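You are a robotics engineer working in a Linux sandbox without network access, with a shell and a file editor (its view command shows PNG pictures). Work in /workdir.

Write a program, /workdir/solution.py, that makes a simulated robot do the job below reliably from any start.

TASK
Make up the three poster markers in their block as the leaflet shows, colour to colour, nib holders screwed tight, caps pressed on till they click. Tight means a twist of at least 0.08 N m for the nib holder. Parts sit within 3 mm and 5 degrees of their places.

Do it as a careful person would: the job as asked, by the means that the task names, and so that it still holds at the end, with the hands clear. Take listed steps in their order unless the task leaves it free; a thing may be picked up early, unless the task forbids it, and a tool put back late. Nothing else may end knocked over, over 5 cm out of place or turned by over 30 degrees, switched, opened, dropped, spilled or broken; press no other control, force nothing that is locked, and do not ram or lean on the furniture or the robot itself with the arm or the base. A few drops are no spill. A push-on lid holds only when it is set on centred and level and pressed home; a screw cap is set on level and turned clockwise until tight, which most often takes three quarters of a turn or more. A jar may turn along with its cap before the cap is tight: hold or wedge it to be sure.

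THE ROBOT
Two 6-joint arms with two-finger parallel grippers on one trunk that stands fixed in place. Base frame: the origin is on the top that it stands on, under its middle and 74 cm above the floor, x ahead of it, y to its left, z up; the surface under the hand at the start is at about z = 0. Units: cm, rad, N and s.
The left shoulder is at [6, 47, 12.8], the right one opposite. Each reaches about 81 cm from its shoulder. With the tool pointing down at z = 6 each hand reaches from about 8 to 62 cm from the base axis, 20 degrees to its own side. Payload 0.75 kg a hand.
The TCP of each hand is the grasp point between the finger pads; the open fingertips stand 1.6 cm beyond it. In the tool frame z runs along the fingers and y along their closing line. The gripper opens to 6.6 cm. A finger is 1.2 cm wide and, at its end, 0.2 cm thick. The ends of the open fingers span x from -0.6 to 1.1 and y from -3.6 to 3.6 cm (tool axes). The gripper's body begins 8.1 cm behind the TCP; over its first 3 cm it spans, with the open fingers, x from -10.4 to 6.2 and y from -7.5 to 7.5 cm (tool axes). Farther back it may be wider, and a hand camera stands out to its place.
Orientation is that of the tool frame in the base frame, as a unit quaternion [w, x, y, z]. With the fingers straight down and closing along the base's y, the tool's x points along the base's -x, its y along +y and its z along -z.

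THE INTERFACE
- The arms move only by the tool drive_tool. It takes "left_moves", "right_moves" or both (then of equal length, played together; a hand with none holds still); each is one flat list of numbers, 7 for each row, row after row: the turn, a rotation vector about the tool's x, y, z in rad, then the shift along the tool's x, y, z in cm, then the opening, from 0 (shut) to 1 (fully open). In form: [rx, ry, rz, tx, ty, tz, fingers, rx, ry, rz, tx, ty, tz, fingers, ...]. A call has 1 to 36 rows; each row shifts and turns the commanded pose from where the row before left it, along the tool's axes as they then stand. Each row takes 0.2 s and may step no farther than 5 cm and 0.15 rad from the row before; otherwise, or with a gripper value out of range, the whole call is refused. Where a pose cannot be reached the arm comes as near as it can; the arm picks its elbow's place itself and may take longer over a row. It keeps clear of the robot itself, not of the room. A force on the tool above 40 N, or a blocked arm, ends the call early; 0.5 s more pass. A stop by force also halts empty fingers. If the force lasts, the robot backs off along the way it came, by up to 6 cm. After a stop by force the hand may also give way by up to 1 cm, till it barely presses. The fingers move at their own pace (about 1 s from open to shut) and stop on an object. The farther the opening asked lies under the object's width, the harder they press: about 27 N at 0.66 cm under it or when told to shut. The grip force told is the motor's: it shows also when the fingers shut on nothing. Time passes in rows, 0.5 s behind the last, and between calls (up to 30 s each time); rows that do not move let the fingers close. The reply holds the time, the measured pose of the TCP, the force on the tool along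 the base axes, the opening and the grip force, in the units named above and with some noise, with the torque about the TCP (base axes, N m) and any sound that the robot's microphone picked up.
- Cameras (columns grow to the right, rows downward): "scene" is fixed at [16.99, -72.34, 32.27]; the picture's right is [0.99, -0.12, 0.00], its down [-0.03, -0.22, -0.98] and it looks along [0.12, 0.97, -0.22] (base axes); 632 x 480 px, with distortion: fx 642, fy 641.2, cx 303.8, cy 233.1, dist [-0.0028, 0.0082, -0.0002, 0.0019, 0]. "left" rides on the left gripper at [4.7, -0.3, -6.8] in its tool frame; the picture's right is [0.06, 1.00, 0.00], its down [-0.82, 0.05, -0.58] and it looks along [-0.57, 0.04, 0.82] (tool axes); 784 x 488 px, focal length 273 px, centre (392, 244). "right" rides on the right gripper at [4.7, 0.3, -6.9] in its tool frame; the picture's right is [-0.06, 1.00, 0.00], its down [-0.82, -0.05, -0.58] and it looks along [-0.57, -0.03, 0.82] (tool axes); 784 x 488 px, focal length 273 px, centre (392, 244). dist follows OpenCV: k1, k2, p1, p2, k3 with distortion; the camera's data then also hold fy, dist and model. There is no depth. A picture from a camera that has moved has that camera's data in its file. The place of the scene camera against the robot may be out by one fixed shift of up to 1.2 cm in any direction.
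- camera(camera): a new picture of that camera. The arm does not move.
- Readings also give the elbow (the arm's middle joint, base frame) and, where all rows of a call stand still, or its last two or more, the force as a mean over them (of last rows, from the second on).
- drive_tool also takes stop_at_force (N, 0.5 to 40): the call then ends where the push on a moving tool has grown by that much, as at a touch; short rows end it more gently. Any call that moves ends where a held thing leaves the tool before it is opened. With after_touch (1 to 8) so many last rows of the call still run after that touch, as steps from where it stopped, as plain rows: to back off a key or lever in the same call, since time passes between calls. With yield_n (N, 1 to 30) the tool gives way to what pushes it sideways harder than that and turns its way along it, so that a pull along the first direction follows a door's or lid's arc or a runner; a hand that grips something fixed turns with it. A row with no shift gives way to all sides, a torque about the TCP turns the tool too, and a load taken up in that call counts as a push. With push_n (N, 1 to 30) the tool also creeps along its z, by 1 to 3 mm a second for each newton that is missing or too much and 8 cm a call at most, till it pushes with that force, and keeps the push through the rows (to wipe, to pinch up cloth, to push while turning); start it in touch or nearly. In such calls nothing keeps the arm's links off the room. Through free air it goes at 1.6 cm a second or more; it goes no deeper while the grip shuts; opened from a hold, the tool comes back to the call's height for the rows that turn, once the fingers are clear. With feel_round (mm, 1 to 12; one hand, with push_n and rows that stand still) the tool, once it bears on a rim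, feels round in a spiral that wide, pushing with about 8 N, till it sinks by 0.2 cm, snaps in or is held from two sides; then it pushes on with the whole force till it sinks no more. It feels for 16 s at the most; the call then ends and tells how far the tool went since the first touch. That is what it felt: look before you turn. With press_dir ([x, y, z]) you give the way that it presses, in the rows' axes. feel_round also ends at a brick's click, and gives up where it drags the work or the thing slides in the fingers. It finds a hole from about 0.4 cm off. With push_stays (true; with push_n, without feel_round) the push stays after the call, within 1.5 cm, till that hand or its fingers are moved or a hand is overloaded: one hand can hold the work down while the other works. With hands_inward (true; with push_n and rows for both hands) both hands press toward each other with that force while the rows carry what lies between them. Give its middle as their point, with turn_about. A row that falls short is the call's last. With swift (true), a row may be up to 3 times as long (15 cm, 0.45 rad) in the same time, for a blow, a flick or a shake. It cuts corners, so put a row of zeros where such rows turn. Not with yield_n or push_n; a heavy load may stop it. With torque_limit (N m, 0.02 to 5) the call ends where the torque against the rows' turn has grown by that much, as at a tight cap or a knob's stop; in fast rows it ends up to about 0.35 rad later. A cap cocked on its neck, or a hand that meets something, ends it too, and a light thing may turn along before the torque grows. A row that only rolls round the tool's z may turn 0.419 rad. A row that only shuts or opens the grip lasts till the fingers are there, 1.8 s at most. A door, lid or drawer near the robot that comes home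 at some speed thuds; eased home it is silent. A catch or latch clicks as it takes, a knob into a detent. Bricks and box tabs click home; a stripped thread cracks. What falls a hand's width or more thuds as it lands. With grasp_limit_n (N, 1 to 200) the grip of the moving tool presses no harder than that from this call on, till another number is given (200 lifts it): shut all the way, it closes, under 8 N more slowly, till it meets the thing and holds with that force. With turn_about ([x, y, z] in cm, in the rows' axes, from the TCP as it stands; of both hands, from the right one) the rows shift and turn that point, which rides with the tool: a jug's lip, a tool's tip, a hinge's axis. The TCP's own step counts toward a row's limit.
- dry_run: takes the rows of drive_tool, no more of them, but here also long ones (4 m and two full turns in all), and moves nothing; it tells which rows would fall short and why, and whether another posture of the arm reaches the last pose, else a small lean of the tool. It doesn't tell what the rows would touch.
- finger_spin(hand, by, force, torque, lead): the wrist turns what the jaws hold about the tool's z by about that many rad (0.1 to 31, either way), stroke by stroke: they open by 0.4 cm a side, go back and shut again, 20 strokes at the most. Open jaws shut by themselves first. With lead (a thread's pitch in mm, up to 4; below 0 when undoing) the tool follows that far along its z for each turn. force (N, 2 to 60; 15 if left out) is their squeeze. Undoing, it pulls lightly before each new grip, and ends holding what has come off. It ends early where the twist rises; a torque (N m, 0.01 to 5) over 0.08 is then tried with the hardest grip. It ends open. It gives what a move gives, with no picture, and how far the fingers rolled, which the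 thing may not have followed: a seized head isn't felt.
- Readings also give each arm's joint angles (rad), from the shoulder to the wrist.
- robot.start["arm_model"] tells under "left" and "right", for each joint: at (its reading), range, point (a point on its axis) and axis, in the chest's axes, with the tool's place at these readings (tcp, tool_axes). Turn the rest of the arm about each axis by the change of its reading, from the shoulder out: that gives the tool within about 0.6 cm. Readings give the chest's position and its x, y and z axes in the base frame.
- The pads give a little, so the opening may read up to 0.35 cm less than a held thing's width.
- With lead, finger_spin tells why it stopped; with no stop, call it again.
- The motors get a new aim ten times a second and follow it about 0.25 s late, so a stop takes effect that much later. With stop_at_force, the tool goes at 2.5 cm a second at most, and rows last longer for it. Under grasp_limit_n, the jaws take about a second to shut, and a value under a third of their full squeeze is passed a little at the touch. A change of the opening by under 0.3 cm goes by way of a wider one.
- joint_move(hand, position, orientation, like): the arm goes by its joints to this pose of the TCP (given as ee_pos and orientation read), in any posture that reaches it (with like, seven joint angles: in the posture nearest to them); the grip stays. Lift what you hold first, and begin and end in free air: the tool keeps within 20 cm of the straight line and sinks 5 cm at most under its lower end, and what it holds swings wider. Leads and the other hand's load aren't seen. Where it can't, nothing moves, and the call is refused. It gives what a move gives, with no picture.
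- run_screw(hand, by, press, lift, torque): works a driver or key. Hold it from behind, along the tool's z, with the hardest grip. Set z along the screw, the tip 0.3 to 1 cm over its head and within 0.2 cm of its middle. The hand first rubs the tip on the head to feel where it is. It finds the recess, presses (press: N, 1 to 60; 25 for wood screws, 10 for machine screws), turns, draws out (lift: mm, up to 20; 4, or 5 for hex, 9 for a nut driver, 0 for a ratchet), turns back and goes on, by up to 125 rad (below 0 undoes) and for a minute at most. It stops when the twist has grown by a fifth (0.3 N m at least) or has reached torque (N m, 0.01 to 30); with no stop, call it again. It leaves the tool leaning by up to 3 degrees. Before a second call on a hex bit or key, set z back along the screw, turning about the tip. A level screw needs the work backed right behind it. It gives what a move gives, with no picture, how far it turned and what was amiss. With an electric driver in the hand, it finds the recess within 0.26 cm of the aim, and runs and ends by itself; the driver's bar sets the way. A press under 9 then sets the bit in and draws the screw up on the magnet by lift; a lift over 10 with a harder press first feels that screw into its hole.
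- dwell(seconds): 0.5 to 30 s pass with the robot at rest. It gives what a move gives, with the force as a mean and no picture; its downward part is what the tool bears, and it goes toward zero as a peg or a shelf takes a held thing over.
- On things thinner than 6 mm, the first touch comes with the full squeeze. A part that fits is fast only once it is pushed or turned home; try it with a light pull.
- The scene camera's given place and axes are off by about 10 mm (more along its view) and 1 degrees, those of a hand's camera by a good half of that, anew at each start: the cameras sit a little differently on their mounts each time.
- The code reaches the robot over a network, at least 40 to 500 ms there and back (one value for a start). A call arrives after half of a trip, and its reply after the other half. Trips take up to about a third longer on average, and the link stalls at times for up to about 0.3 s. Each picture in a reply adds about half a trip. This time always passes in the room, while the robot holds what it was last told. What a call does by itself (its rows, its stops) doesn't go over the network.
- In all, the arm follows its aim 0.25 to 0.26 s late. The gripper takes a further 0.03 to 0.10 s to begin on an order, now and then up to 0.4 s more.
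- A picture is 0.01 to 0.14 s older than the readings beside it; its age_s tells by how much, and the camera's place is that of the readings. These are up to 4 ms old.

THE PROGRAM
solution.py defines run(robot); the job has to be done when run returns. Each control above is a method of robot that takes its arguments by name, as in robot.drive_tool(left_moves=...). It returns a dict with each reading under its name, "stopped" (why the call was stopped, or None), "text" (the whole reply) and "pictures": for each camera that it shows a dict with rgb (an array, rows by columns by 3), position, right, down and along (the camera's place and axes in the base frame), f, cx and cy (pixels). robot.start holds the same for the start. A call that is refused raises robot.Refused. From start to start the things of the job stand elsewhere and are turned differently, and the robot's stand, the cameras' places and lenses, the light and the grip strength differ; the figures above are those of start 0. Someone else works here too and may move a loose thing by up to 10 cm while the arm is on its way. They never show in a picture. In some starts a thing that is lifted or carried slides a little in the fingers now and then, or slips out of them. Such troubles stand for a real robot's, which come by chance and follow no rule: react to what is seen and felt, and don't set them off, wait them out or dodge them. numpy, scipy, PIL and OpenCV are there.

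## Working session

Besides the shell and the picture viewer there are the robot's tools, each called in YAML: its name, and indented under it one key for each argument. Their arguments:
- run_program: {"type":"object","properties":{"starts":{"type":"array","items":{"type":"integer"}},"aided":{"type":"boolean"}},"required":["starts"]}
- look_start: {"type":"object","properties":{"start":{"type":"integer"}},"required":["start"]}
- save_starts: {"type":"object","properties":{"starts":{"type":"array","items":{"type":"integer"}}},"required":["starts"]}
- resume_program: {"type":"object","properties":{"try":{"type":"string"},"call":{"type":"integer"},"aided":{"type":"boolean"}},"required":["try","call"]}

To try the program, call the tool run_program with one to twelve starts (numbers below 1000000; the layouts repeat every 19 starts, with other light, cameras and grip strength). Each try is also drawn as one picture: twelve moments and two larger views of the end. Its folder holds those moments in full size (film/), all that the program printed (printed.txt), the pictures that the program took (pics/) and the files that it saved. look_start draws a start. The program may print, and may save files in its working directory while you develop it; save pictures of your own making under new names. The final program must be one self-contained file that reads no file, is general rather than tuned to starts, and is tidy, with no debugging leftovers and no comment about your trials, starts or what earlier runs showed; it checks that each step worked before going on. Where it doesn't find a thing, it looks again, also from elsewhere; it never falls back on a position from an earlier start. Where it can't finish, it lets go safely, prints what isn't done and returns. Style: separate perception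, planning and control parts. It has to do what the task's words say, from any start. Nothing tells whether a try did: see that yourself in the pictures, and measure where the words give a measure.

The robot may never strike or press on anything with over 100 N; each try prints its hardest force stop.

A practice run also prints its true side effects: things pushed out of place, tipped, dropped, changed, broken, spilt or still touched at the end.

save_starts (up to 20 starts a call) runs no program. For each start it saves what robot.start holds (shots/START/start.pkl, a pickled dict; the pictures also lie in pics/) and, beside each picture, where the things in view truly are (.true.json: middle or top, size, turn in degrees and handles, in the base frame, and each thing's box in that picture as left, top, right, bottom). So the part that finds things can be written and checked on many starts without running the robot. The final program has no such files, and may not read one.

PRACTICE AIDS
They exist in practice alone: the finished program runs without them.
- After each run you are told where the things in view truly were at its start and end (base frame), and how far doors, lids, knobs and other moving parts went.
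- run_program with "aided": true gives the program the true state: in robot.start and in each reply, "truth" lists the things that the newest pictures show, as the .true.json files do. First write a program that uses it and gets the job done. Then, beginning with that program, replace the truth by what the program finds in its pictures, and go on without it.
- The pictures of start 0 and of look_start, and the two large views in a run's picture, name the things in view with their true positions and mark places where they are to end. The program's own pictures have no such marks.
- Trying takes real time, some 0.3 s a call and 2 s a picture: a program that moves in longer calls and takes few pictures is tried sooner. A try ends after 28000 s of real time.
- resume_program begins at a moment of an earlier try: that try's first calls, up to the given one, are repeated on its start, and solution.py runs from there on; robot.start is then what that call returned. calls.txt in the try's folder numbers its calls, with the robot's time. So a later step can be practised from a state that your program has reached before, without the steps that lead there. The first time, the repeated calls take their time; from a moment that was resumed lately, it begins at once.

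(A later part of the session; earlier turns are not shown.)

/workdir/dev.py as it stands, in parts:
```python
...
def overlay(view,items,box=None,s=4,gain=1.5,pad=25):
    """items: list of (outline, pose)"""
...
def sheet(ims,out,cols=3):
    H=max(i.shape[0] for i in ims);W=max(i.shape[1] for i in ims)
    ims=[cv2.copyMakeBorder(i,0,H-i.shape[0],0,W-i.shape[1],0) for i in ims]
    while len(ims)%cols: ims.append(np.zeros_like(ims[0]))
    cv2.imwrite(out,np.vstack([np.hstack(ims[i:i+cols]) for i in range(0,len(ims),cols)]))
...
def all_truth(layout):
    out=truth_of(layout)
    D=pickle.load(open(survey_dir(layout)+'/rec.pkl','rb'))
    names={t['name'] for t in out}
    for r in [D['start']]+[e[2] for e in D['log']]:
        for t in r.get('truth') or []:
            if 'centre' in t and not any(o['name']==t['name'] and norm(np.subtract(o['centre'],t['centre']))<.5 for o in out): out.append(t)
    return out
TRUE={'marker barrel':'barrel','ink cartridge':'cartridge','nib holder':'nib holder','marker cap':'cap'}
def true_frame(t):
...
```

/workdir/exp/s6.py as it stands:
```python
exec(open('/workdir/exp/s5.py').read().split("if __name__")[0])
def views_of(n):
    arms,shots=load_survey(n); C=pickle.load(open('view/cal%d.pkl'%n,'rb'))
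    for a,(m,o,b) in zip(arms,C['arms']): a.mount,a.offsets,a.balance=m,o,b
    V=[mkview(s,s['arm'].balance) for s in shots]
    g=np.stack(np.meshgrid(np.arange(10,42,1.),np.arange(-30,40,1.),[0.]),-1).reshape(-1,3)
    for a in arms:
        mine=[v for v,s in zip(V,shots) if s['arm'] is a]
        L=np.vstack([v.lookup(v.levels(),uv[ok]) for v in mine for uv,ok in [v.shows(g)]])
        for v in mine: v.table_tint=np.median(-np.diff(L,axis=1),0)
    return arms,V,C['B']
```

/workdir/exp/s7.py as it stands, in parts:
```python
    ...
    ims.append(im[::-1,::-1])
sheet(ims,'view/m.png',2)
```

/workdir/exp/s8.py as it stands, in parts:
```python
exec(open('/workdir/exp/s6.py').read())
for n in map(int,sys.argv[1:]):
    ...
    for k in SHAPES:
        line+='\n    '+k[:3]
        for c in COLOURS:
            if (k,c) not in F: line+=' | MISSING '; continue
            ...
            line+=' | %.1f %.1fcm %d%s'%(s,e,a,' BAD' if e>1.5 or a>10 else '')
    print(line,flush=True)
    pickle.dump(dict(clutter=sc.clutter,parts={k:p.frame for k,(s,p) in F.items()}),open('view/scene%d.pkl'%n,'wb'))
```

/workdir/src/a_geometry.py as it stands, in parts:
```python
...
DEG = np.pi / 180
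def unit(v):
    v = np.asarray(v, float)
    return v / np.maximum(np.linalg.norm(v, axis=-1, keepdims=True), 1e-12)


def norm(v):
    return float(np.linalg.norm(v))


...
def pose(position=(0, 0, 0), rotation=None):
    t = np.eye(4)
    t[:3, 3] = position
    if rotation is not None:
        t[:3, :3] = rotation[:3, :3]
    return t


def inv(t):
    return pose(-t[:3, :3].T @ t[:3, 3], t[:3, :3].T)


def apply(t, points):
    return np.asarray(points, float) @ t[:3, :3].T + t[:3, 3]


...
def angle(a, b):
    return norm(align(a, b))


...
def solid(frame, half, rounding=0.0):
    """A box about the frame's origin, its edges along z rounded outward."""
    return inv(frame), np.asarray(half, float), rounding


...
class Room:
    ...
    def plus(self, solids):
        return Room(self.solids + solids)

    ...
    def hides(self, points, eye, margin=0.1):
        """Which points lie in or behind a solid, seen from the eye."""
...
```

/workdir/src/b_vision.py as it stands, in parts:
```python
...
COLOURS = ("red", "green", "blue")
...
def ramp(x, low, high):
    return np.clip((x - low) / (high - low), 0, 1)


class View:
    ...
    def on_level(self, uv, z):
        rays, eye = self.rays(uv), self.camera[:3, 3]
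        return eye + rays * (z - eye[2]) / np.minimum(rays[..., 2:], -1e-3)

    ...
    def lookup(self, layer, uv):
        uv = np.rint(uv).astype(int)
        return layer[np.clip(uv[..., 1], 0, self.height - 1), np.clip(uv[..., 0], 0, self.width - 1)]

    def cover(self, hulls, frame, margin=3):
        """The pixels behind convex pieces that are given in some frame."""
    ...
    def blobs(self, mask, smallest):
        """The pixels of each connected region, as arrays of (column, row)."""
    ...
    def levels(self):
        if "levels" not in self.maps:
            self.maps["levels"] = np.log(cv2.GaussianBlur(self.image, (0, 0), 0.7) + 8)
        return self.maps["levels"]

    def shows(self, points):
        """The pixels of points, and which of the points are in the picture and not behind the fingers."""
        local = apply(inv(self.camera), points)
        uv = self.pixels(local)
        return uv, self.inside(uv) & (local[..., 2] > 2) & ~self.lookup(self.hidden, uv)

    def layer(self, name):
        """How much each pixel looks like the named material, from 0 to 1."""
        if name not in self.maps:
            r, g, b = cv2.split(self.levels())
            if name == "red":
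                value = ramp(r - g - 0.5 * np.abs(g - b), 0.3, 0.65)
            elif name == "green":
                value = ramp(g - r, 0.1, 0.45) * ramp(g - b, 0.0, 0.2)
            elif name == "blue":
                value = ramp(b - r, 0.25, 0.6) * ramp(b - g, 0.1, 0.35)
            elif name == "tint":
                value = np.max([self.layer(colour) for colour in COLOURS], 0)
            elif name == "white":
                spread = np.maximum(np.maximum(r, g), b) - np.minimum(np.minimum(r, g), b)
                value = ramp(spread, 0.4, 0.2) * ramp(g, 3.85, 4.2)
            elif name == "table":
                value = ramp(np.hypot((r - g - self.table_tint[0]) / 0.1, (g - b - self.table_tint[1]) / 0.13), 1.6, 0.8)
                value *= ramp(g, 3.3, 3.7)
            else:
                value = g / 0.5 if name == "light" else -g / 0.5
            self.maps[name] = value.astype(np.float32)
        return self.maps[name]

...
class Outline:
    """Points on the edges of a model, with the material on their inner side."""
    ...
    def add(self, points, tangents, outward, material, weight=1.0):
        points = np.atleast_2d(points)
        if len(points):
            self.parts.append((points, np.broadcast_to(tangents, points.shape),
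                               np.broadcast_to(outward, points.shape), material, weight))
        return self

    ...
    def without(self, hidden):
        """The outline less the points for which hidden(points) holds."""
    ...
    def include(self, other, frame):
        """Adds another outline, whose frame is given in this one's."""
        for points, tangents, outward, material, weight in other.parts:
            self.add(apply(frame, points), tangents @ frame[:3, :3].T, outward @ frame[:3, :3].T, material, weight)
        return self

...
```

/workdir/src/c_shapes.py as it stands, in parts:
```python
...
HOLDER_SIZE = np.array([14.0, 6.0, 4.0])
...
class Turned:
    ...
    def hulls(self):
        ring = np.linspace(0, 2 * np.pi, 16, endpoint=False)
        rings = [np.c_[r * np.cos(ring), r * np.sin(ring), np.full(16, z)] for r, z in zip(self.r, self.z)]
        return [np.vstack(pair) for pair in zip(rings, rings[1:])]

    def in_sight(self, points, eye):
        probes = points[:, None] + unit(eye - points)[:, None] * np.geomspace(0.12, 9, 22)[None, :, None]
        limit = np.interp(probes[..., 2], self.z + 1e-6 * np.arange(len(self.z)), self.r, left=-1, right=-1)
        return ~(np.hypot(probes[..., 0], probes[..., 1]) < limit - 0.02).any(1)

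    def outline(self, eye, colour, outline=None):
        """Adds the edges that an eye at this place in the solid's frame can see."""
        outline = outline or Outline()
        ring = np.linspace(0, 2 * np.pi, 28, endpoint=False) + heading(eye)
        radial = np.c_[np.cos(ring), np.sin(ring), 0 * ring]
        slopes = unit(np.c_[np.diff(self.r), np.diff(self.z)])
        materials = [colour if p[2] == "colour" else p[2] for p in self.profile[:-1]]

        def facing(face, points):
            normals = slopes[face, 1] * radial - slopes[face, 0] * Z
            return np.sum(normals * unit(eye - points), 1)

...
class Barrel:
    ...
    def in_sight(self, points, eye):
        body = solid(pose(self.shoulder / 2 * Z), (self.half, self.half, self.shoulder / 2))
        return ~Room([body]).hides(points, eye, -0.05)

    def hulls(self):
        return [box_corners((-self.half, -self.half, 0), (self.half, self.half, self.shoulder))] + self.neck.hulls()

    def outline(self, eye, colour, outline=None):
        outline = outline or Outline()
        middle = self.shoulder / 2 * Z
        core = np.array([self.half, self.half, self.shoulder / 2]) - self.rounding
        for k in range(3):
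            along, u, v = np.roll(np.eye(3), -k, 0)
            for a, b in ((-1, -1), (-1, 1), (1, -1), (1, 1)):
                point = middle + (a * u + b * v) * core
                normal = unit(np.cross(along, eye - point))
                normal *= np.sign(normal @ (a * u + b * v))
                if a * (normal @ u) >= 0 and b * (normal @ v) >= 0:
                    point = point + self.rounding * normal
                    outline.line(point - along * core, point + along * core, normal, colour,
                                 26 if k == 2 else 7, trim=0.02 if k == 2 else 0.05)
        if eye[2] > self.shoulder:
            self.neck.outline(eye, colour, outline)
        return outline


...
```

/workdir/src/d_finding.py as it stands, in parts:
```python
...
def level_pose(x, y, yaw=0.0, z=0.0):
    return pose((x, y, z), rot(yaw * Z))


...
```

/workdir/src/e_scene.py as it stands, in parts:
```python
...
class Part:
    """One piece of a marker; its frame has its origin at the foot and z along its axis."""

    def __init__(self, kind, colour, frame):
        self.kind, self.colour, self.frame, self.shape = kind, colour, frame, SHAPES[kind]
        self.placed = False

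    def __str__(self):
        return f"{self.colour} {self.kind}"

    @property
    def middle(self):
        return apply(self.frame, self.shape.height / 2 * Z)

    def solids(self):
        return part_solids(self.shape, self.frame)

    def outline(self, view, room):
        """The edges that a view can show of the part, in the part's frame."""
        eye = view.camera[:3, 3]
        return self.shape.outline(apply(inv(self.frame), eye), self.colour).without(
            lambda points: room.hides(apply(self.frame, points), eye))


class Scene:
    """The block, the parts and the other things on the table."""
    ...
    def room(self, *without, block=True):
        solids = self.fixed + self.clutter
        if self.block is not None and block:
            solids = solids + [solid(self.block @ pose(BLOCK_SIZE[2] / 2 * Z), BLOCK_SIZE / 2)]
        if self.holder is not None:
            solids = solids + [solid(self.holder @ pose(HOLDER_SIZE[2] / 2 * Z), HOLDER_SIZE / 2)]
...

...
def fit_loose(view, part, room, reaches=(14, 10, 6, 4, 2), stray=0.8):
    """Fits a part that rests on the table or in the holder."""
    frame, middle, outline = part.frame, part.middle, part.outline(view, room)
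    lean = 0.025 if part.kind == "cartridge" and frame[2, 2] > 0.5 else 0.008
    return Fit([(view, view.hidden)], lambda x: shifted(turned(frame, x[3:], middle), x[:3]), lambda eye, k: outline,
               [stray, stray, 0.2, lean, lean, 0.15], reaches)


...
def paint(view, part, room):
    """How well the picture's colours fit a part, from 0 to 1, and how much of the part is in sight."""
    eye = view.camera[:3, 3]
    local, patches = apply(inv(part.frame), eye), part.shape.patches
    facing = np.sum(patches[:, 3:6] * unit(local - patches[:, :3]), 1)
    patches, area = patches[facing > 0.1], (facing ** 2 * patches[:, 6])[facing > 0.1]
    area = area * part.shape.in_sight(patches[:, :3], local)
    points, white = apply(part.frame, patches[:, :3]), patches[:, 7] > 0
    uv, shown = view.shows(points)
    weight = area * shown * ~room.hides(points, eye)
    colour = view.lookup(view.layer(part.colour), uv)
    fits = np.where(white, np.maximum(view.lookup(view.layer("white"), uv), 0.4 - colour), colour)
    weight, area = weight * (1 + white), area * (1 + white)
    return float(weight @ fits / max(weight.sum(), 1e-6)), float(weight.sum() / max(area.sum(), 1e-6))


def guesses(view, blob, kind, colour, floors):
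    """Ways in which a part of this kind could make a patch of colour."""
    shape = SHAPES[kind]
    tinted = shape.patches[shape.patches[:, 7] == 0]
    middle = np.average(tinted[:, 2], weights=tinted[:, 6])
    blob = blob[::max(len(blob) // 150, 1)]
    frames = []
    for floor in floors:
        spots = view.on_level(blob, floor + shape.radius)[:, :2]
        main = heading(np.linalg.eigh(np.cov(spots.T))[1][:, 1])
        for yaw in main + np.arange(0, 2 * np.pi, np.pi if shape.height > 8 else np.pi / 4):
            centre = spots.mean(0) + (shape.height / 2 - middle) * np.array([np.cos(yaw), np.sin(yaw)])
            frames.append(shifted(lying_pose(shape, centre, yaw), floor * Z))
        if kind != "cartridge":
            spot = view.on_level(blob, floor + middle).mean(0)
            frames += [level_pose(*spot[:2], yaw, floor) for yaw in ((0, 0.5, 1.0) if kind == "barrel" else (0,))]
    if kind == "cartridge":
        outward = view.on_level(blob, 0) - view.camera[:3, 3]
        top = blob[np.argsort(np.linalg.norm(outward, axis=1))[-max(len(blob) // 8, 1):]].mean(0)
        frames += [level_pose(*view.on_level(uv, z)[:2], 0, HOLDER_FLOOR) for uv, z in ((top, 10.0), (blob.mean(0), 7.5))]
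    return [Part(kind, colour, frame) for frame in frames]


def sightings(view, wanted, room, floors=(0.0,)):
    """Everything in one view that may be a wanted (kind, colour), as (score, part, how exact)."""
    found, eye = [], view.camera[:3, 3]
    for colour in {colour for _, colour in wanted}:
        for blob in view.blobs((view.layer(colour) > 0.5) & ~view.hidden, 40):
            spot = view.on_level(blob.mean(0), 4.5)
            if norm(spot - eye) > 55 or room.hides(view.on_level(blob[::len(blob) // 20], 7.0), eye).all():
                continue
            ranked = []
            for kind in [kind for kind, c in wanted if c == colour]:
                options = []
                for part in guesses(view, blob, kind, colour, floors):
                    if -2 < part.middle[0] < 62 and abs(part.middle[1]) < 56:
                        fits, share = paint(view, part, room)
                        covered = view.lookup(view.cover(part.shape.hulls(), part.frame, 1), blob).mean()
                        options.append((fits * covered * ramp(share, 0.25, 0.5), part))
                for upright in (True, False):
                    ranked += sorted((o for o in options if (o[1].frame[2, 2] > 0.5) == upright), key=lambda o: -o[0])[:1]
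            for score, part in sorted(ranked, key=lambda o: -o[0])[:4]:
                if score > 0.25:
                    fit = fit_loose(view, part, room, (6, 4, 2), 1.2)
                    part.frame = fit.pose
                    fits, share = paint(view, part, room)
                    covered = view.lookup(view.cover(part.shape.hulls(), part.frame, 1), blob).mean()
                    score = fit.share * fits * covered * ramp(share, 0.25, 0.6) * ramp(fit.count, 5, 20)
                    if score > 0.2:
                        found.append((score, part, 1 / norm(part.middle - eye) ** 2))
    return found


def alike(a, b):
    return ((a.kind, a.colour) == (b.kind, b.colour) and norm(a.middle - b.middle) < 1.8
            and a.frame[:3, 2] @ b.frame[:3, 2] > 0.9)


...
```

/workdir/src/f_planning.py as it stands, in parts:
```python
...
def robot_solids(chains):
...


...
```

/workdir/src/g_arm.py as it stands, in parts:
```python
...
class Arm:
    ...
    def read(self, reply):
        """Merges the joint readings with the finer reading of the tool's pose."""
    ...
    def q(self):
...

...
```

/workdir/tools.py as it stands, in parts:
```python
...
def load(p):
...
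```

```bash
cd /workdir && cat > exp/s9.py <<'EOF'
exec(open('/workdir/exp/s6.py').read())
n=int(sys.argv[1]); name=sys.argv[2]
arms,V,B=views_of(n); sc=Scene(robot_solids([a.chain for a in arms])); sc.block=B; sc.clutter=pickle.load(open('view/scene%d.pkl'%n,'rb'))['clutter']
T=[t for t in all_truth(n) if t['name']==name]; ims=[]
for v in V:
    c=np.mean([t['centre'] for t in T],0) if name=='ink cartridge' else np.array(T[int(sys.argv[3])]['centre'])
    uv,ok=v.shows(c[None]); d=norm(c-v.camera[:3,3])
    if not ok[0] or d>45: continue
    S=sightings(v,[(TRUE[name],k) for k in COLOURS],sc.room()); S=[s for s in S if norm(s[1].middle-c)<(12 if name=='ink cartridge' else 4)]
    r=int(273*9/d); x,y=uv[0].astype(int); box=(max(x-r,0),max(y-r,0),min(x+r,784),min(y+r,488))
    items=[(s[1].outline(v,sc.room()),s[1].frame) for s in S[:(3 if name=='ink cartridge' else 1)]] or [(Outline().add(np.zeros(3),X,Y,'white'),pose(c))]
    im=overlay(v,items,box,s=360/(2*r),gain=1.2); cv2.putText(im,' '.join('%s%.2f'%(s[1].colour[0],s[0]) for s in S),(3,15),0,.5,(255,255,255)); ims.append(im)
sheet(ims[:8],'view/m.png',4)
EOF
./py exp/s9.py 7 'ink cartridge'; cp view/m.png view/m1.png; ./py exp/s9.py 7 'marker barrel' 0; ./py -c "
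import cv2,numpy as np
a=cv2.imread('view/m1.png');b=cv2.imread('view/m.png');w=max(a.shape[1],b.shape[1])
cv2.imwrite('view/m.png',np.vstack([cv2.copyMakeBorder(i,0,0,0,w-i.shape[1],0) for i in (a,b[:362])]))"
```

```text
(no output)
```

View /workdir/view/m.png

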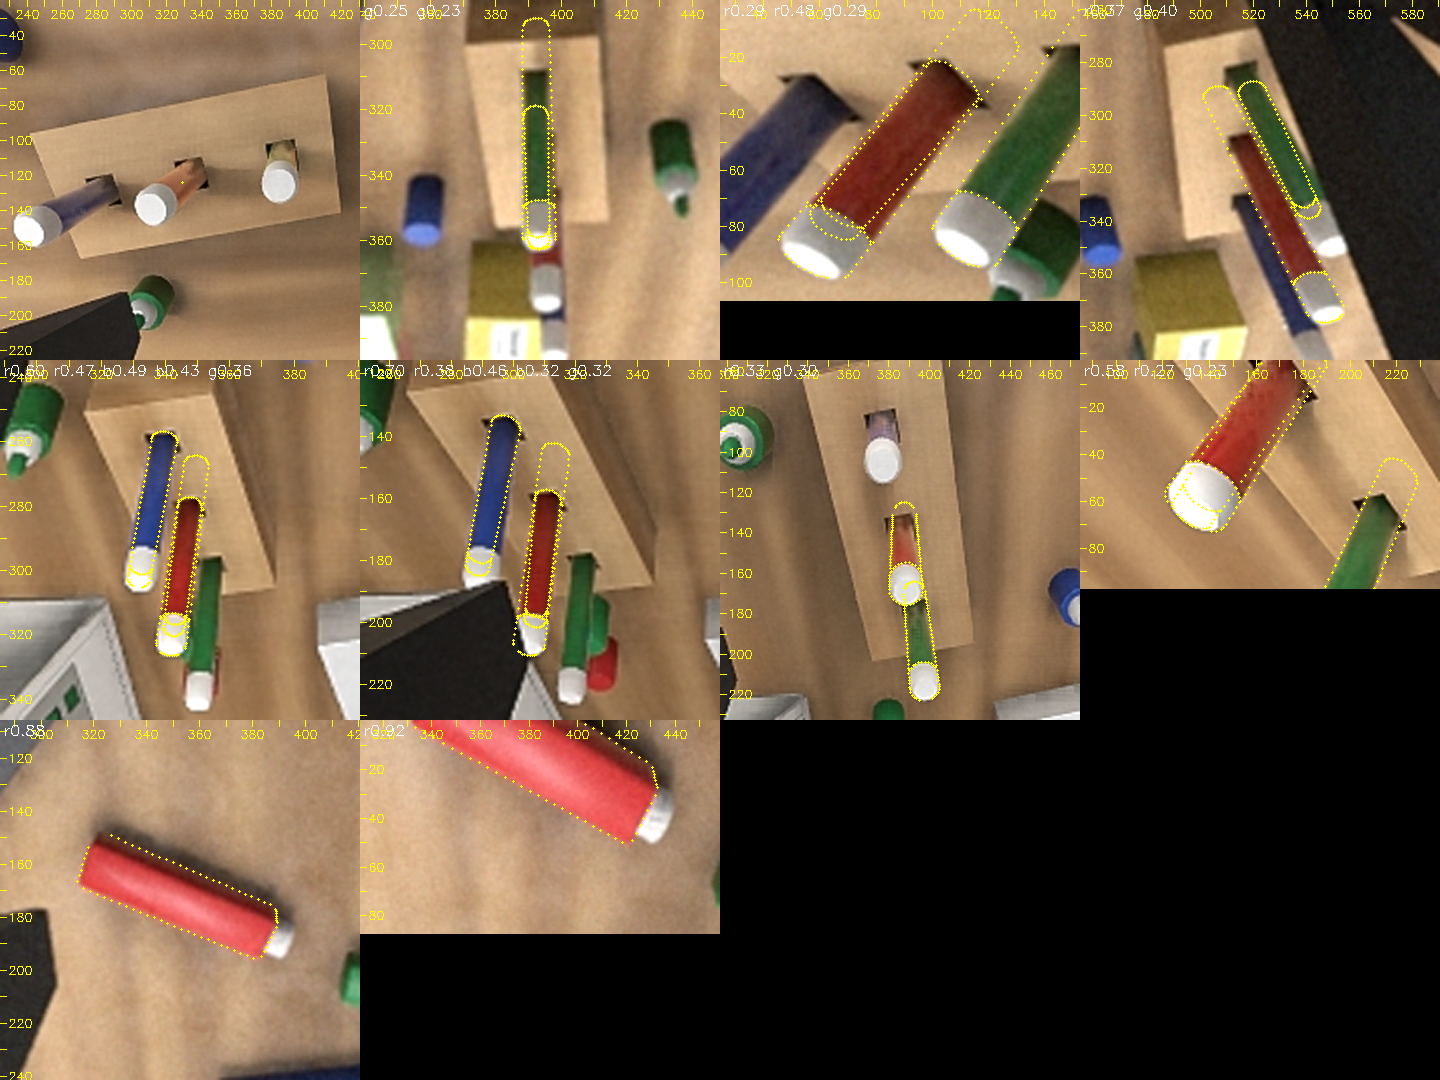

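```bash
cd /workdir && ./py - <<'EOF'
c=open('src/c_shapes.py').read()
c=c.replace('''        if eye[2] > self.shoulder:
            self.neck.outline(eye, colour, outline)
        return outline
''','''        return outline.include(self.neck.outline(eye, colour).without(lambda points: ~self.in_sight(points, eye)), np.eye(4))
''')
c=c.replace('''    def outline(self, eye, colour, outline=None):
        outline = outline or Outline()
        middle''','''    def outline(self, eye, colour):
        outline, middle''').replace("        outline, middle = self.shoulder / 2 * Z","        outline, middle = Outline(), self.shoulder / 2 * Z")
c=c.replace('''    def outline(self, eye, colour, outline=None):
        """Adds the edges that an eye at this place in the solid's frame can see."""
        outline = outline or Outline()
''','''    def outline(self, eye, colour):
        """The edges that an eye at this place in the solid's frame can see."""
        outline = Outline()
''')
open('src/c_shapes.py','w').write(c)
e=open('src/e_scene.py').read()
i=e.index('    colour = view.lookup(view.layer(part.colour), uv)'); j=e.index('def guesses')
e=e[:i]+'''    tinted = weight[~white] @ view.lookup(view.layer(part.colour), uv[~white]) / max(weight[~white].sum(), 1e-6)
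    whitened = (weight[white] @ view.lookup(view.layer("white"), uv[white]) + 0.08) / (weight[white].sum() + 0.15)
    fits = tinted * (0.3 + 0.7 * ramp(whitened, 0.1, 0.75)) if part.kind != "cap" else tinted
    return float(fits), float(weight.sum() / max(area.sum(), 1e-6))


'''+e[j:]
i=e.index('def sightings'); j=e.index('def alike')
e=e[:i]+'''def sightings(view, wanted, room, floors=(0.0,)):
    """Everything in one view that may be a wanted (kind, colour), as (score, part, how exact)."""
    def around(part):
        in_holder = part.kind == "cartridge" and part.upright
        return room.plus([solid(pose(part.frame[:3, 3] * [1, 1, 0]), (2, 2, HOLDER_SIZE[2]))]) if in_holder else room

    def looks(part, blob):
        fits, share = paint(view, part, around(part))
        covered = view.lookup(view.cover(part.shape.hulls(), part.frame, 1), blob).mean()
        return fits * covered * ramp(share, 0.2, 0.5) * (1.0 if part.upright != (part.kind == "barrel") else 0.8)

    found, eye = [], view.camera[:3, 3]
    for colour in {colour for _, colour in wanted}:
        for blob in view.blobs((view.layer(colour) > 0.5) & ~view.hidden, 40):
            spot = view.on_level(blob.mean(0), 4.5)
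            if norm(spot - eye) > 55 or room.hides(view.on_level(blob[::len(blob) // 20], 7.0), eye).all():
                continue
            ranked = []
            for kind in [kind for kind, c in wanted if c == colour]:
                options = [(looks(part, blob), part) for part in guesses(view, blob, kind, colour, floors)
                           if -2 < part.middle[0] < 62 and abs(part.middle[1]) < 56]
                for upright in (True, False):
                    ranked += sorted((o for o in options if o[1].upright == upright), key=lambda o: -o[0])[:2 - upright]
            for score, part in sorted(ranked, key=lambda o: -o[0])[:4]:
                if score > 0.15:
                    fit = fit_loose(view, part, around(part), (6, 4, 2), 1.2)
                    part.frame = fit.pose
                    score = fit.share * looks(part, blob) * ramp(fit.count, 5, 20)
                    if score > 0.2:
                        found.append((score, part, 1 / norm(part.middle - eye) ** 2))
    return found


'''+e[j:]
e=e.replace('''    def solids(self):
        return part_solids''','''    @property
    def upright(self):
        return bool(self.frame[2, 2] > 0.5)

    def solids(self):
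        return part_solids''')
e=e.replace('part.kind == "cartridge" and frame[2, 2] > 0.5','part.kind == "cartridge" and part.upright')
open('src/e_scene.py','w').write(e)
s=open('exp/s8.py').read().replace("line+='\\n    '+k[:3]","line+='\\n    '*(k in('barrel','nib holder'))+' '+k[:3]")
open('exp/s8.py','w').write(s)
EOF
(./py exp/s8.py 0 1 2 3 4 5 6 7 8 9 > view/a.txt 2>&1 &) ; timeout 560 ./py exp/s8.py 10 11 12 13 14 15 16 17 18 > view/b.txt 2>&1; sleep 15; cat view/a.txt view/b.txt
```

```text
 0 clutter 6 (1+8s) leaf [ 0.7  0.1  0.1 -0.1 -0. ]
     bar | 1.5 0.6cm 0 | 4.5 0.5cm 0 | 2.7 0.5cm 0 car | 1.0 0.7cm 0 | 0.9 0.3cm 0 | 0.4 0.6cm 0
     nib | 5.8 0.2cm 0 | 3.5 0.3cm 0 | 3.6 0.2cm 0 cap | 7.9 0.1cm 0 | 9.9 0.1cm 0 | 7.3 0.1cm 0
 1 clutter 7 (1+7s) leaf [-0.1  0.2 -0.3 -0.2 -0. ]
     bar | 3.0 0.5cm 0 | 0.6 0.4cm 0 | 3.3 0.4cm 0 car | 4.0 0.3cm 0 | 1.7 0.3cm 0 | 0.8 0.3cm 0
     nib | 2.1 0.2cm 0 | 3.5 0.1cm 0 | 1.7 0.2cm 0 cap | 3.8 0.1cm 0 | 4.8 0.2cm 0 | 6.0 0.1cm 0
 2 clutter 7 (1+7s) leaf [ 0.5  1.9 -0.1  1.4  1.2]
     bar | 3.4 0.6cm 1 | 4.7 1.1cm 1 | 7.5 1.0cm 1 car | 2.2 1.4cm 0 | 1.7 1.3cm 0 | 0.3 1.5cm 0 BAD
     nib | 3.4 1.2cm 0 | 6.5 1.2cm 0 | 3.6 0.8cm 0 cap | 2.9 1.3cm 0 | 5.6 0.8cm 0 | 3.5 0.6cm 0
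 3 clutter 7 (1+9s) leaf [0.7 0.9 0.4 0.3 0.5]
     bar | 2.1 0.8cm 0 | 6.6 1.0cm 0 | 3.1 0.9cm 0 car | 2.5 0.9cm 0 | 0.4 0.9cm 0 | 0.4 0.8cm 0
     nib | 7.4 0.6cm 0 | 3.5 0.4cm 0 | 2.0 0.5cm 0 cap | 9.6 0.5cm 0 | 8.7 0.5cm 0 | 5.5 0.5cm 0
 4 clutter 7 (1+8s)
     bar | 2.3 0.8cm 0 | 3.5 0.5cm 0 | 5.4 0.7cm 0 car | 2.6 0.8cm 0 | 1.6 1.0cm 0 | 0.3 0.6cm 0
     nib | 4.4 0.4cm 0 | 7.8 0.5cm 0 | 2.7 0.4cm 0 cap | 3.5 0.5cm 0 | 4.1 0.6cm 0 | 5.5 0.5cm 0
 5 clutter 8 (1+7s)
     bar | 0.9 0.7cm 0 | 2.9 0.4cm 0 | 6.4 0.5cm 0 car | 3.0 0.5cm 0 | 1.0 0.4cm 0 | 0.5 0.4cm 0
     nib | 3.8 0.2cm 0 | 7.4 0.3cm 0 | 2.2 0.3cm 0 cap | 9.9 0.5cm 0 | 9.4 0.2cm 0 | 5.8 0.4cm 0
 6 clutter 7 (1+7s) leaf [-0.2 -0.1 -0.3 -0.4 -0.1]
     bar | 2.4 0.5cm 0 | 1.3 0.6cm 0 | 2.8 0.6cm 0 car | 2.4 0.2cm 0 | 0.4 0.2cm 0 | 0.3 0.4cm 0
     nib | 8.0 0.3cm 0 | 4.5 0.2cm 0 | 3.3 0.2cm 0 cap | 6.3 0.3cm 0 | 7.3 0.2cm 0 | 8.0 0.2cm 0
 7 clutter 6 (1+9s) leaf [0.7 0.8 0.1 0.2 0.7]
     bar | 0.6 0.4cm 0 | 3.5 0.8cm 0 | 2.0 0.7cm 0 car | 2.9 0.4cm 0 | 1.3 0.5cm 0 | 0.7 0.5cm 0
     nib | 4.6 0.4cm 0 | 2.3 0.1cm 0 | 2.9 0.3cm 0 cap | 10.5 0.3cm 0 | 8.2 0.3cm 0 | 3.9 0.1cm 0
 8 clutter 7 (1+8s) leaf [ 0.6  0.6  0.   0.1 -0.1]
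     bar | 1.7 0.3cm 0 | 5.0 0.6cm 0 | 3.8 0.6cm 1 car | 1.8 0.4cm 0 | 1.0 0.3cm 0 | 0.5 0.6cm 0
     nib | 8.0 0.3cm 0 | 4.8 0.3cm 0 | 1.9 0.3cm 0 cap | 5.0 0.1cm 0 | 7.0 0.1cm 0 | 3.4 0.3cm 0
 9 clutter 7 (1+8s) leaf [ 1.6 -0.3  1.5 -0.2  0.5]
     bar | 3.0 1.4cm 1 | 3.4 1.0cm 0 | 3.8 1.0cm 1 car | 3.9 1.3cm 0 | 1.5 1.3cm 0 | 0.3 0.7cm 0
     nib | 6.6 0.8cm 0 | 4.3 1.1cm 0 | 2.0 0.4cm 0 cap | 11.2 0.7cm 0 | 5.3 0.5cm 0 | 6.6 0.6cm 0
10 clutter 7 (1+8s)
     bar | 3.4 0.9cm 0 | 5.3 0.8cm 1 | 6.3 0.6cm 0 car | 1.5 0.2cm 1 | 0.9 0.4cm 0 | 0.7 0.5cm 0
     nib | 9.0 0.4cm 0 | 2.2 0.2cm 0 | 4.6 0.6cm 0 cap | 10.1 0.3cm 0 | 2.2 0.4cm 0 | 2.4 0.3cm 0
11 clutter 8 (1+7s) leaf [ 0.6 -0.   0.  -0.3  0.2]
     bar | 3.5 0.7cm 1 | 0.7 0.4cm 0 | 5.3 0.7cm 0 car | 1.7 0.8cm 0 | 0.4 0.6cm 0 | 0.7 0.3cm 0
     nib | 3.1 0.4cm 0 | 2.7 0.5cm 0 | 2.1 0.4cm 0 cap | 6.5 0.3cm 0 | 9.2 0.3cm 0 | 2.5 0.4cm 0
12 clutter 7 (1+8s) leaf [-0.3  0.5 -0.1 -0.  -0. ]
     bar | 4.0 0.7cm 0 | 3.4 0.5cm 0 | 2.8 0.5cm 0 car | 0.9 0.5cm 0 | 0.7 0.7cm 0 | 0.3 0.6cm 0
     nib | 8.8 0.3cm 0 | 3.5 0.2cm 0 | 5.1 0.3cm 0 cap | 7.3 0.2cm 0 | 6.7 0.2cm 0 | 5.3 0.1cm 0
13 clutter 8 (1+8s)
     bar | 1.3 0.6cm 0 | 3.4 0.3cm 1 | 3.7 0.5cm 0 car | 1.6 0.5cm 0 | 0.6 0.7cm 0 | 0.7 0.4cm 0
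     nib | 3.3 0.4cm 0 | 5.4 0.7cm 0 | 4.3 0.6cm 0 cap | 6.0 0.3cm 0 | 4.6 0.4cm 0 | 4.8 0.5cm 0
14 clutter 8 (1+9s) leaf [ 1.2 -0.3  0.6 -0.   0.2]
     bar | 1.4 0.8cm 0 | 2.6 0.8cm 0 | 4.9 0.5cm 0 car | 2.9 0.5cm 0 | 1.2 0.4cm 0 | 0.5 0.4cm 0
     nib | 6.3 0.3cm 0 | 6.9 0.2cm 0 | 4.0 0.2cm 0 cap | 5.5 0.5cm 0 | 5.5 0.4cm 0 | 6.3 0.3cm 0
15 clutter 6 (1+9s) leaf [-0.1  1.1  0.1  0.5  0. ]
     bar | 3.1 0.8cm 1 | 2.7 0.6cm 1 | 6.1 0.4cm 0 car | 1.5 0.5cm 0 | 1.5 0.3cm 0 | 0.3 0.7cm 0
     nib | 9.0 0.1cm 0 | 6.6 0.2cm 0 | 2.1 0.1cm 0 cap | 7.2 0.1cm 0 | 7.9 0.0cm 0 | 3.0 0.2cm 0
16 clutter 6 (1+8s) leaf [ 0.5  0.2 -0.  -0.3  0.4]
     bar | 2.5 0.4cm 0 | 2.7 0.6cm 0 | 4.5 0.5cm 0 car | 1.8 0.3cm 0 | 0.7 0.4cm 0 | 0.5 0.4cm 0
     nib | 3.7 0.2cm 0 | 1.1 0.1cm 0 | 4.0 0.2cm 0 cap | 10.2 0.1cm 0 | 6.2 0.2cm 0 | 8.3 0.2cm 0
17 clutter 7 (1+7s) leaf [-0.  -0.1  0.1 -0.3 -0.3]
     bar | 2.1 0.6cm 0 | 1.6 0.7cm 0 | 4.6 0.8cm 0 car | 1.9 0.4cm 0 | 1.2 0.5cm 0 | 0.2 41.2cm 90 BAD
     nib | 3.8 0.6cm 0 | 2.9 0.5cm 0 | 5.9 0.5cm 0 cap | 8.5 0.6cm 0 | 3.2 0.6cm 0 | 3.6 0.6cm 0
18 clutter 6 (1+7s) leaf [-0.1  1.6 -0.3  1.3  0.7]
     bar | 3.7 0.5cm 0 | 4.7 0.6cm 0 | 2.1 0.5cm 0 car | 2.5 1.2cm 0 | 1.6 1.3cm 0 | 0.3 1.3cm 0
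     nib | 8.0 1.0cm 0 | 5.6 0.7cm 0 | 5.3 0.8cm 0 cap | 10.0 0.8cm 0 | 8.2 0.8cm 0 | 6.6 0.9cm 0
```

```bash
cd /workdir && cat > exp/s10.py <<'EOF'
exec(open('/workdir/exp/s6.py').read())
import itertools
D={}
for n in (0,1,6,7,8,12,15,16):
    arms,V,B=views_of(n); sc=Scene(robot_solids([a.chain for a in arms])); sc.block=B; S=pickle.load(open('view/scene%d.pkl'%n,'rb')); sc.clutter=S['clutter']
    sc.parts={k:Part(*k,f) for k,f in S['parts'].items()}
    h=[t for t in all_truth(n) if t['name']=='cartridge holder'][0]; sc.holder=level_pose(*h['centre'][:2],h['yaw']*DEG)
    for (k,c),p in sc.parts.items():
        if k=='barrel':
            t=min((t for t in all_truth(n) if t['name']=='marker barrel'),key=lambda t:norm(p.middle-t['centre'])); D.setdefault('along',[]).append((p.middle-t['centre'])@p.frame[:3,2])
        room=sc.room(p)
        for v in V:
            if norm(p.middle-v.camera[:3,3])>35 or not v.shows(p.middle[None])[1][0]: continue
            f=fit_loose(v,p,room,(5,3,2),.6); q=Part(k,c,f.pose)
            if f.share<.3: continue
            eye=v.camera[:3,3]; loc=apply(inv(q.frame),eye); P=q.shape.patches; fac=np.sum(P[:,3:6]*unit(loc-P[:,:3]),1)
            side=np.sum(unit(P[:,3:5])*unit(loc[:2]),1)
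            ok=(fac>.1)&((side>.8)|(P[:,5]>.9))&q.shape.in_sight(P[:,:3],loc); W=apply(q.frame,P[:,:3]); uv,sh=v.shows(W); ok&=sh&~room.hides(W,eye)
            L=v.lookup(v.levels(),uv); 
            for w in (0,1): 
                m=ok&(P[:,7]==w)
                if m.sum()>2: D.setdefault((k,'white' if w else c),[]).append(np.r_[np.median(np.c_[L[m,0]-L[m,1],L[m,1]-L[m,2],L[m,1]],0),angle(loc,Z)/DEG,f.share])
print('along',np.mean(D['along']),np.std(D['along'])); del D['along']
for k in sorted(D):
    a=np.array(D[k]); print(k,len(a),'r-g',np.percentile(a[:,0],[3,15,50,85,97]).round(2),'g-b',np.percentile(a[:,1],[3,15,50,85,97]).round(2),'g',np.percentile(a[:,2],[3,50,97]).round(1),'share',np.percentile(a[:,4],[15,50,85]).round(2))
EOF
./py exp/s10.py
```

```text
along -0.024481818011350936 0.2944823686430496
('barrel', 'blue') 16 r-g [-0.44 -0.43 -0.38 -0.3  -0.27] g-b [-0.67 -0.66 -0.63 -0.59 -0.56] g [4.1 4.4 4.5] share [0.59 0.67 0.92]
('barrel', 'green') 5 r-g [-0.9  -0.88 -0.87 -0.79 -0.69] g-b [0.42 0.45 0.49 0.5  0.5 ] g [4.5 4.8 4.9] share [0.76 0.86 0.92]
('barrel', 'red') 8 r-g [0.91 0.91 1.07 1.18 1.19] g-b [-0.    0.    0.01  0.01  0.01] g [3.6 4.  4.4] share [0.76 0.95 0.96]
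('barrel', 'white') 37 r-g [-0.    0.    0.01  0.02  0.04] g-b [-0.03 -0.01  0.01  0.02  0.04] g [4.8 5.  5.2] share [0.62 0.87 0.96]
('cap', 'blue') 13 r-g [-0.42 -0.42 -0.28 -0.2  -0.19] g-b [-0.66 -0.66 -0.57 -0.51 -0.47] g [4.1 4.4 4.7] share [0.88 1.   1.  ]
('cap', 'green') 19 r-g [-0.96 -0.89 -0.83 -0.65 -0.54] g-b [0.35 0.42 0.48 0.52 0.53] g [4.5 4.8 5. ] share [0.98 1.   1.  ]
('cap', 'red') 22 r-g [0.72 0.84 1.1  1.19 1.27] g-b [-0.    0.01  0.02  0.03  0.04] g [3.7 3.9 4.5] share [0.85 0.96 1.  ]
('cartridge', 'blue') 16 r-g [0.04 0.08 0.11 0.19 0.22] g-b [-0.31 -0.26 -0.17  0.01  0.14] g [3.9 4.1 4.6] share [0.33 0.37 0.49]
('cartridge', 'green') 33 r-g [-0.44 -0.39 -0.28 -0.04  0.06] g-b [0.43 0.48 0.55 0.58 0.63] g [4.1 4.3 4.6] share [0.39 0.62 0.78]
('cartridge', 'red') 26 r-g [0.41 0.56 0.77 0.86 0.92] g-b [0.29 0.3  0.33 0.35 0.37] g [3.6 3.9 4.4] share [0.46 0.77 0.88]
('cartridge', 'white') 72 r-g [0.   0.   0.01 0.01 0.02] g-b [-0.    0.    0.01  0.01  0.02] g [5.  5.3 5.5] share [0.36 0.54 0.79]
('nib holder', 'blue') 28 r-g [-0.33 -0.26 -0.16 -0.08 -0.03] g-b [-0.62 -0.6  -0.52 -0.41 -0.35] g [3.9 4.2 4.5] share [0.76 0.89 0.95]
('nib holder', 'green') 16 r-g [-0.73 -0.62 -0.53 -0.4  -0.31] g-b [0.42 0.44 0.47 0.52 0.61] g [4.  4.5 4.7] share [0.8  0.92 0.95]
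('nib holder', 'red') 32 r-g [0.77 0.84 0.98 1.08 1.12] g-b [0.04 0.05 0.1  0.14 0.19] g [3.3 3.9 4.2] share [0.89 0.93 0.96]
('nib holder', 'white') 74 r-g [-0.04 -0.01  0.02  0.11  0.15] g-b [-0.06 -0.03  0.02  0.05  0.07] g [4.6 4.9 5.1] share [0.82 0.92 0.95]
```

```bash
cd /workdir && ./py - <<'EOF'
b=open('src/b_vision.py').read()
b=b.replace('ramp(r - g - 0.5 * np.abs(g - b), 0.3, 0.65)','ramp(r - g - 0.5 * np.abs(g - b), 0.2, 0.5)')
b=b.replace('ramp(g - r, 0.1, 0.45) * ramp(g - b, 0.0, 0.2)','ramp(0.8 * (g - r) + 0.6 * (g - b), 0.1, 0.38) * ramp(g - b, 0.05, 0.25)')
b=b.replace('ramp(b - r, 0.25, 0.6) * ramp(b - g, 0.1, 0.35)','ramp(b - g, 0.03, 0.22)')
b=b.replace('ramp(spread, 0.4, 0.2) * ramp(g, 3.85, 4.2)','ramp(spread, 0.34, 0.16) * ramp(g, 3.85, 4.2)')
open('src/b_vision.py','w').write(b)
EOF
sed -i 's/^    print(line,flush=True)/    print(line if "BAD" in line or "MISS" in line else line.split("\\n")[0]+" min "+" ".join("%.1f"%min(F[k,c][0] for c in COLOURS) for k in SHAPES),flush=True)/' exp/s8.py
(./py exp/s8.py 0 1 2 3 4 5 6 7 8 9 > view/a.txt 2>&1 &) ; timeout 560 ./py exp/s8.py 10 11 12 13 14 15 16 17 18 > view/b.txt 2>&1; sleep 25; cat view/a.txt view/b.txt
```

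```text
 0 clutter 6 (1+10s) leaf [ 0.7  0.1  0.1 -0.1 -0. ] min 1.7 1.3 5.7 8.0
 1 clutter 7 (1+10s) leaf [-0.1  0.2 -0.3 -0.2 -0. ] min 0.7 4.1 2.8 3.8
 2 clutter 7 (1+10s) leaf [ 0.5  1.9 -0.1  1.4  1.2] min 3.7 1.2 3.8 3.1
 3 clutter 7 (1+12s) leaf [0.7 0.9 0.4 0.3 0.5] min 2.3 2.3 6.2 8.1
 4 clutter 7 (1+10s) min 2.3 3.0 4.7 3.6
 5 clutter 8 (1+10s) min 0.9 2.8 4.0 7.2
 6 clutter 7 (1+9s) leaf [-0.2 -0.1 -0.3 -0.4 -0.1] min 1.5 2.1 6.9 6.5
 7 clutter 6 (1+11s) leaf [0.7 0.8 0.1 0.2 0.7] min 0.9 2.4 3.9 5.7
 8 clutter 7 (1+11s) leaf [ 0.6  0.6  0.   0.1 -0.1] min 1.8 2.0 3.9 4.7
 9 clutter 7 (1+10s) leaf [ 1.6 -0.3  1.5 -0.2  0.5] min 3.1 3.7 4.1 6.8
10 clutter 7 (1+10s) min 3.5 1.5 4.4 2.6
11 clutter 8 (1+9s) leaf [ 0.6 -0.   0.  -0.3  0.2] min 1.0 2.4 3.9 3.7
12 clutter 7 (1+11s) leaf [-0.3  0.5 -0.1 -0.  -0. ] min 3.9 1.5 4.9 6.6
13 clutter 8 (1+11s)
     bar | 1.5 1.0cm 179 BAD | 4.1 0.2cm 0 | 4.1 0.5cm 1 car | 2.4 0.5cm 0 | 2.7 0.7cm 0 | 2.1 0.4cm 1
     nib | 2.9 0.4cm 0 | 7.7 0.7cm 0 | 7.3 0.6cm 0 cap | 6.5 0.3cm 0 | 5.3 0.5cm 0 | 7.5 0.5cm 0
14 clutter 8 (1+13s) leaf [ 1.2 -0.3  0.6 -0.   0.2] min 1.5 3.0 6.7 5.8
15 clutter 6 (1+12s) leaf [-0.1  1.1  0.1  0.5  0. ] min 3.1 1.1 5.6 3.9
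16 clutter 6 (1+10s) leaf [ 0.5  0.2 -0.  -0.3  0.4] min 2.7 2.0 2.5 9.2
17 clutter 7 (1+10s) leaf [-0.  -0.1  0.1 -0.3 -0.3] min 2.1 0.8 4.6 3.9
18 clutter 6 (1+10s) leaf [-0.1  1.6 -0.3  1.3  0.7] min 3.5 1.3 8.8 8.5
```

```bash
cd /workdir && ./py -c "
exec(open('/workdir/dev.py').read())
for n in (13,1,7): print([t['centre'] for t in all_truth(n) if t['name']=='marker barrel'], {k:f[:2,3].round(0) for k,f in pickle.load(open('view/scene%d.pkl'%n,'rb'))['parts'].items() if k[0]=='barrel'})
"; sed -i "s/S=\[s for s in S if norm/S=[s for s in sorted(S,key=lambda s:-s[0]) if norm/; s/d>45/d>60/" exp/s9.py; for i in 0 1 2; do ./py exp/s9.py 13 'marker barrel' $i; cp view/m.png view/m$i.png; done; ./py -c "
import cv2,numpy as np
A=[cv2.imread('view/m%d.png'%i)[:362] for i in range(3)];w=max(a.shape[1] for a in A)
cv2.imwrite('view/m.png',np.vstack([cv2.copyMakeBorder(i,0,0,0,w-i.shape[1],0) for i in A]))"
```

```text
[[14.6, 35.0, 1.1], [35.3, 25.4, 1.1], [20.0, 25.9, 1.1]] {('barrel', 'blue'): array([31., 28.]), ('barrel', 'green'): array([15., 26.]), ('barrel', 'red'): array([19., 35.])}
[[28.8, 41.7, 1.1], [19.6, 21.2, 1.1], [18.9, 33.8, 1.1]] {('barrel', 'blue'): array([14., 22.]), ('barrel', 'red'): array([24., 41.]), ('barrel', 'green'): array([14., 34.])}
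[[20.0, 33.6, 1.1], [25.8, 22.0, 1.1], [32.5, 28.4, 1.1]] {('barrel', 'green'): array([28., 30.]), ('barrel', 'blue'): array([21., 21.]), ('barrel', 'red'): array([16., 36.])}
```

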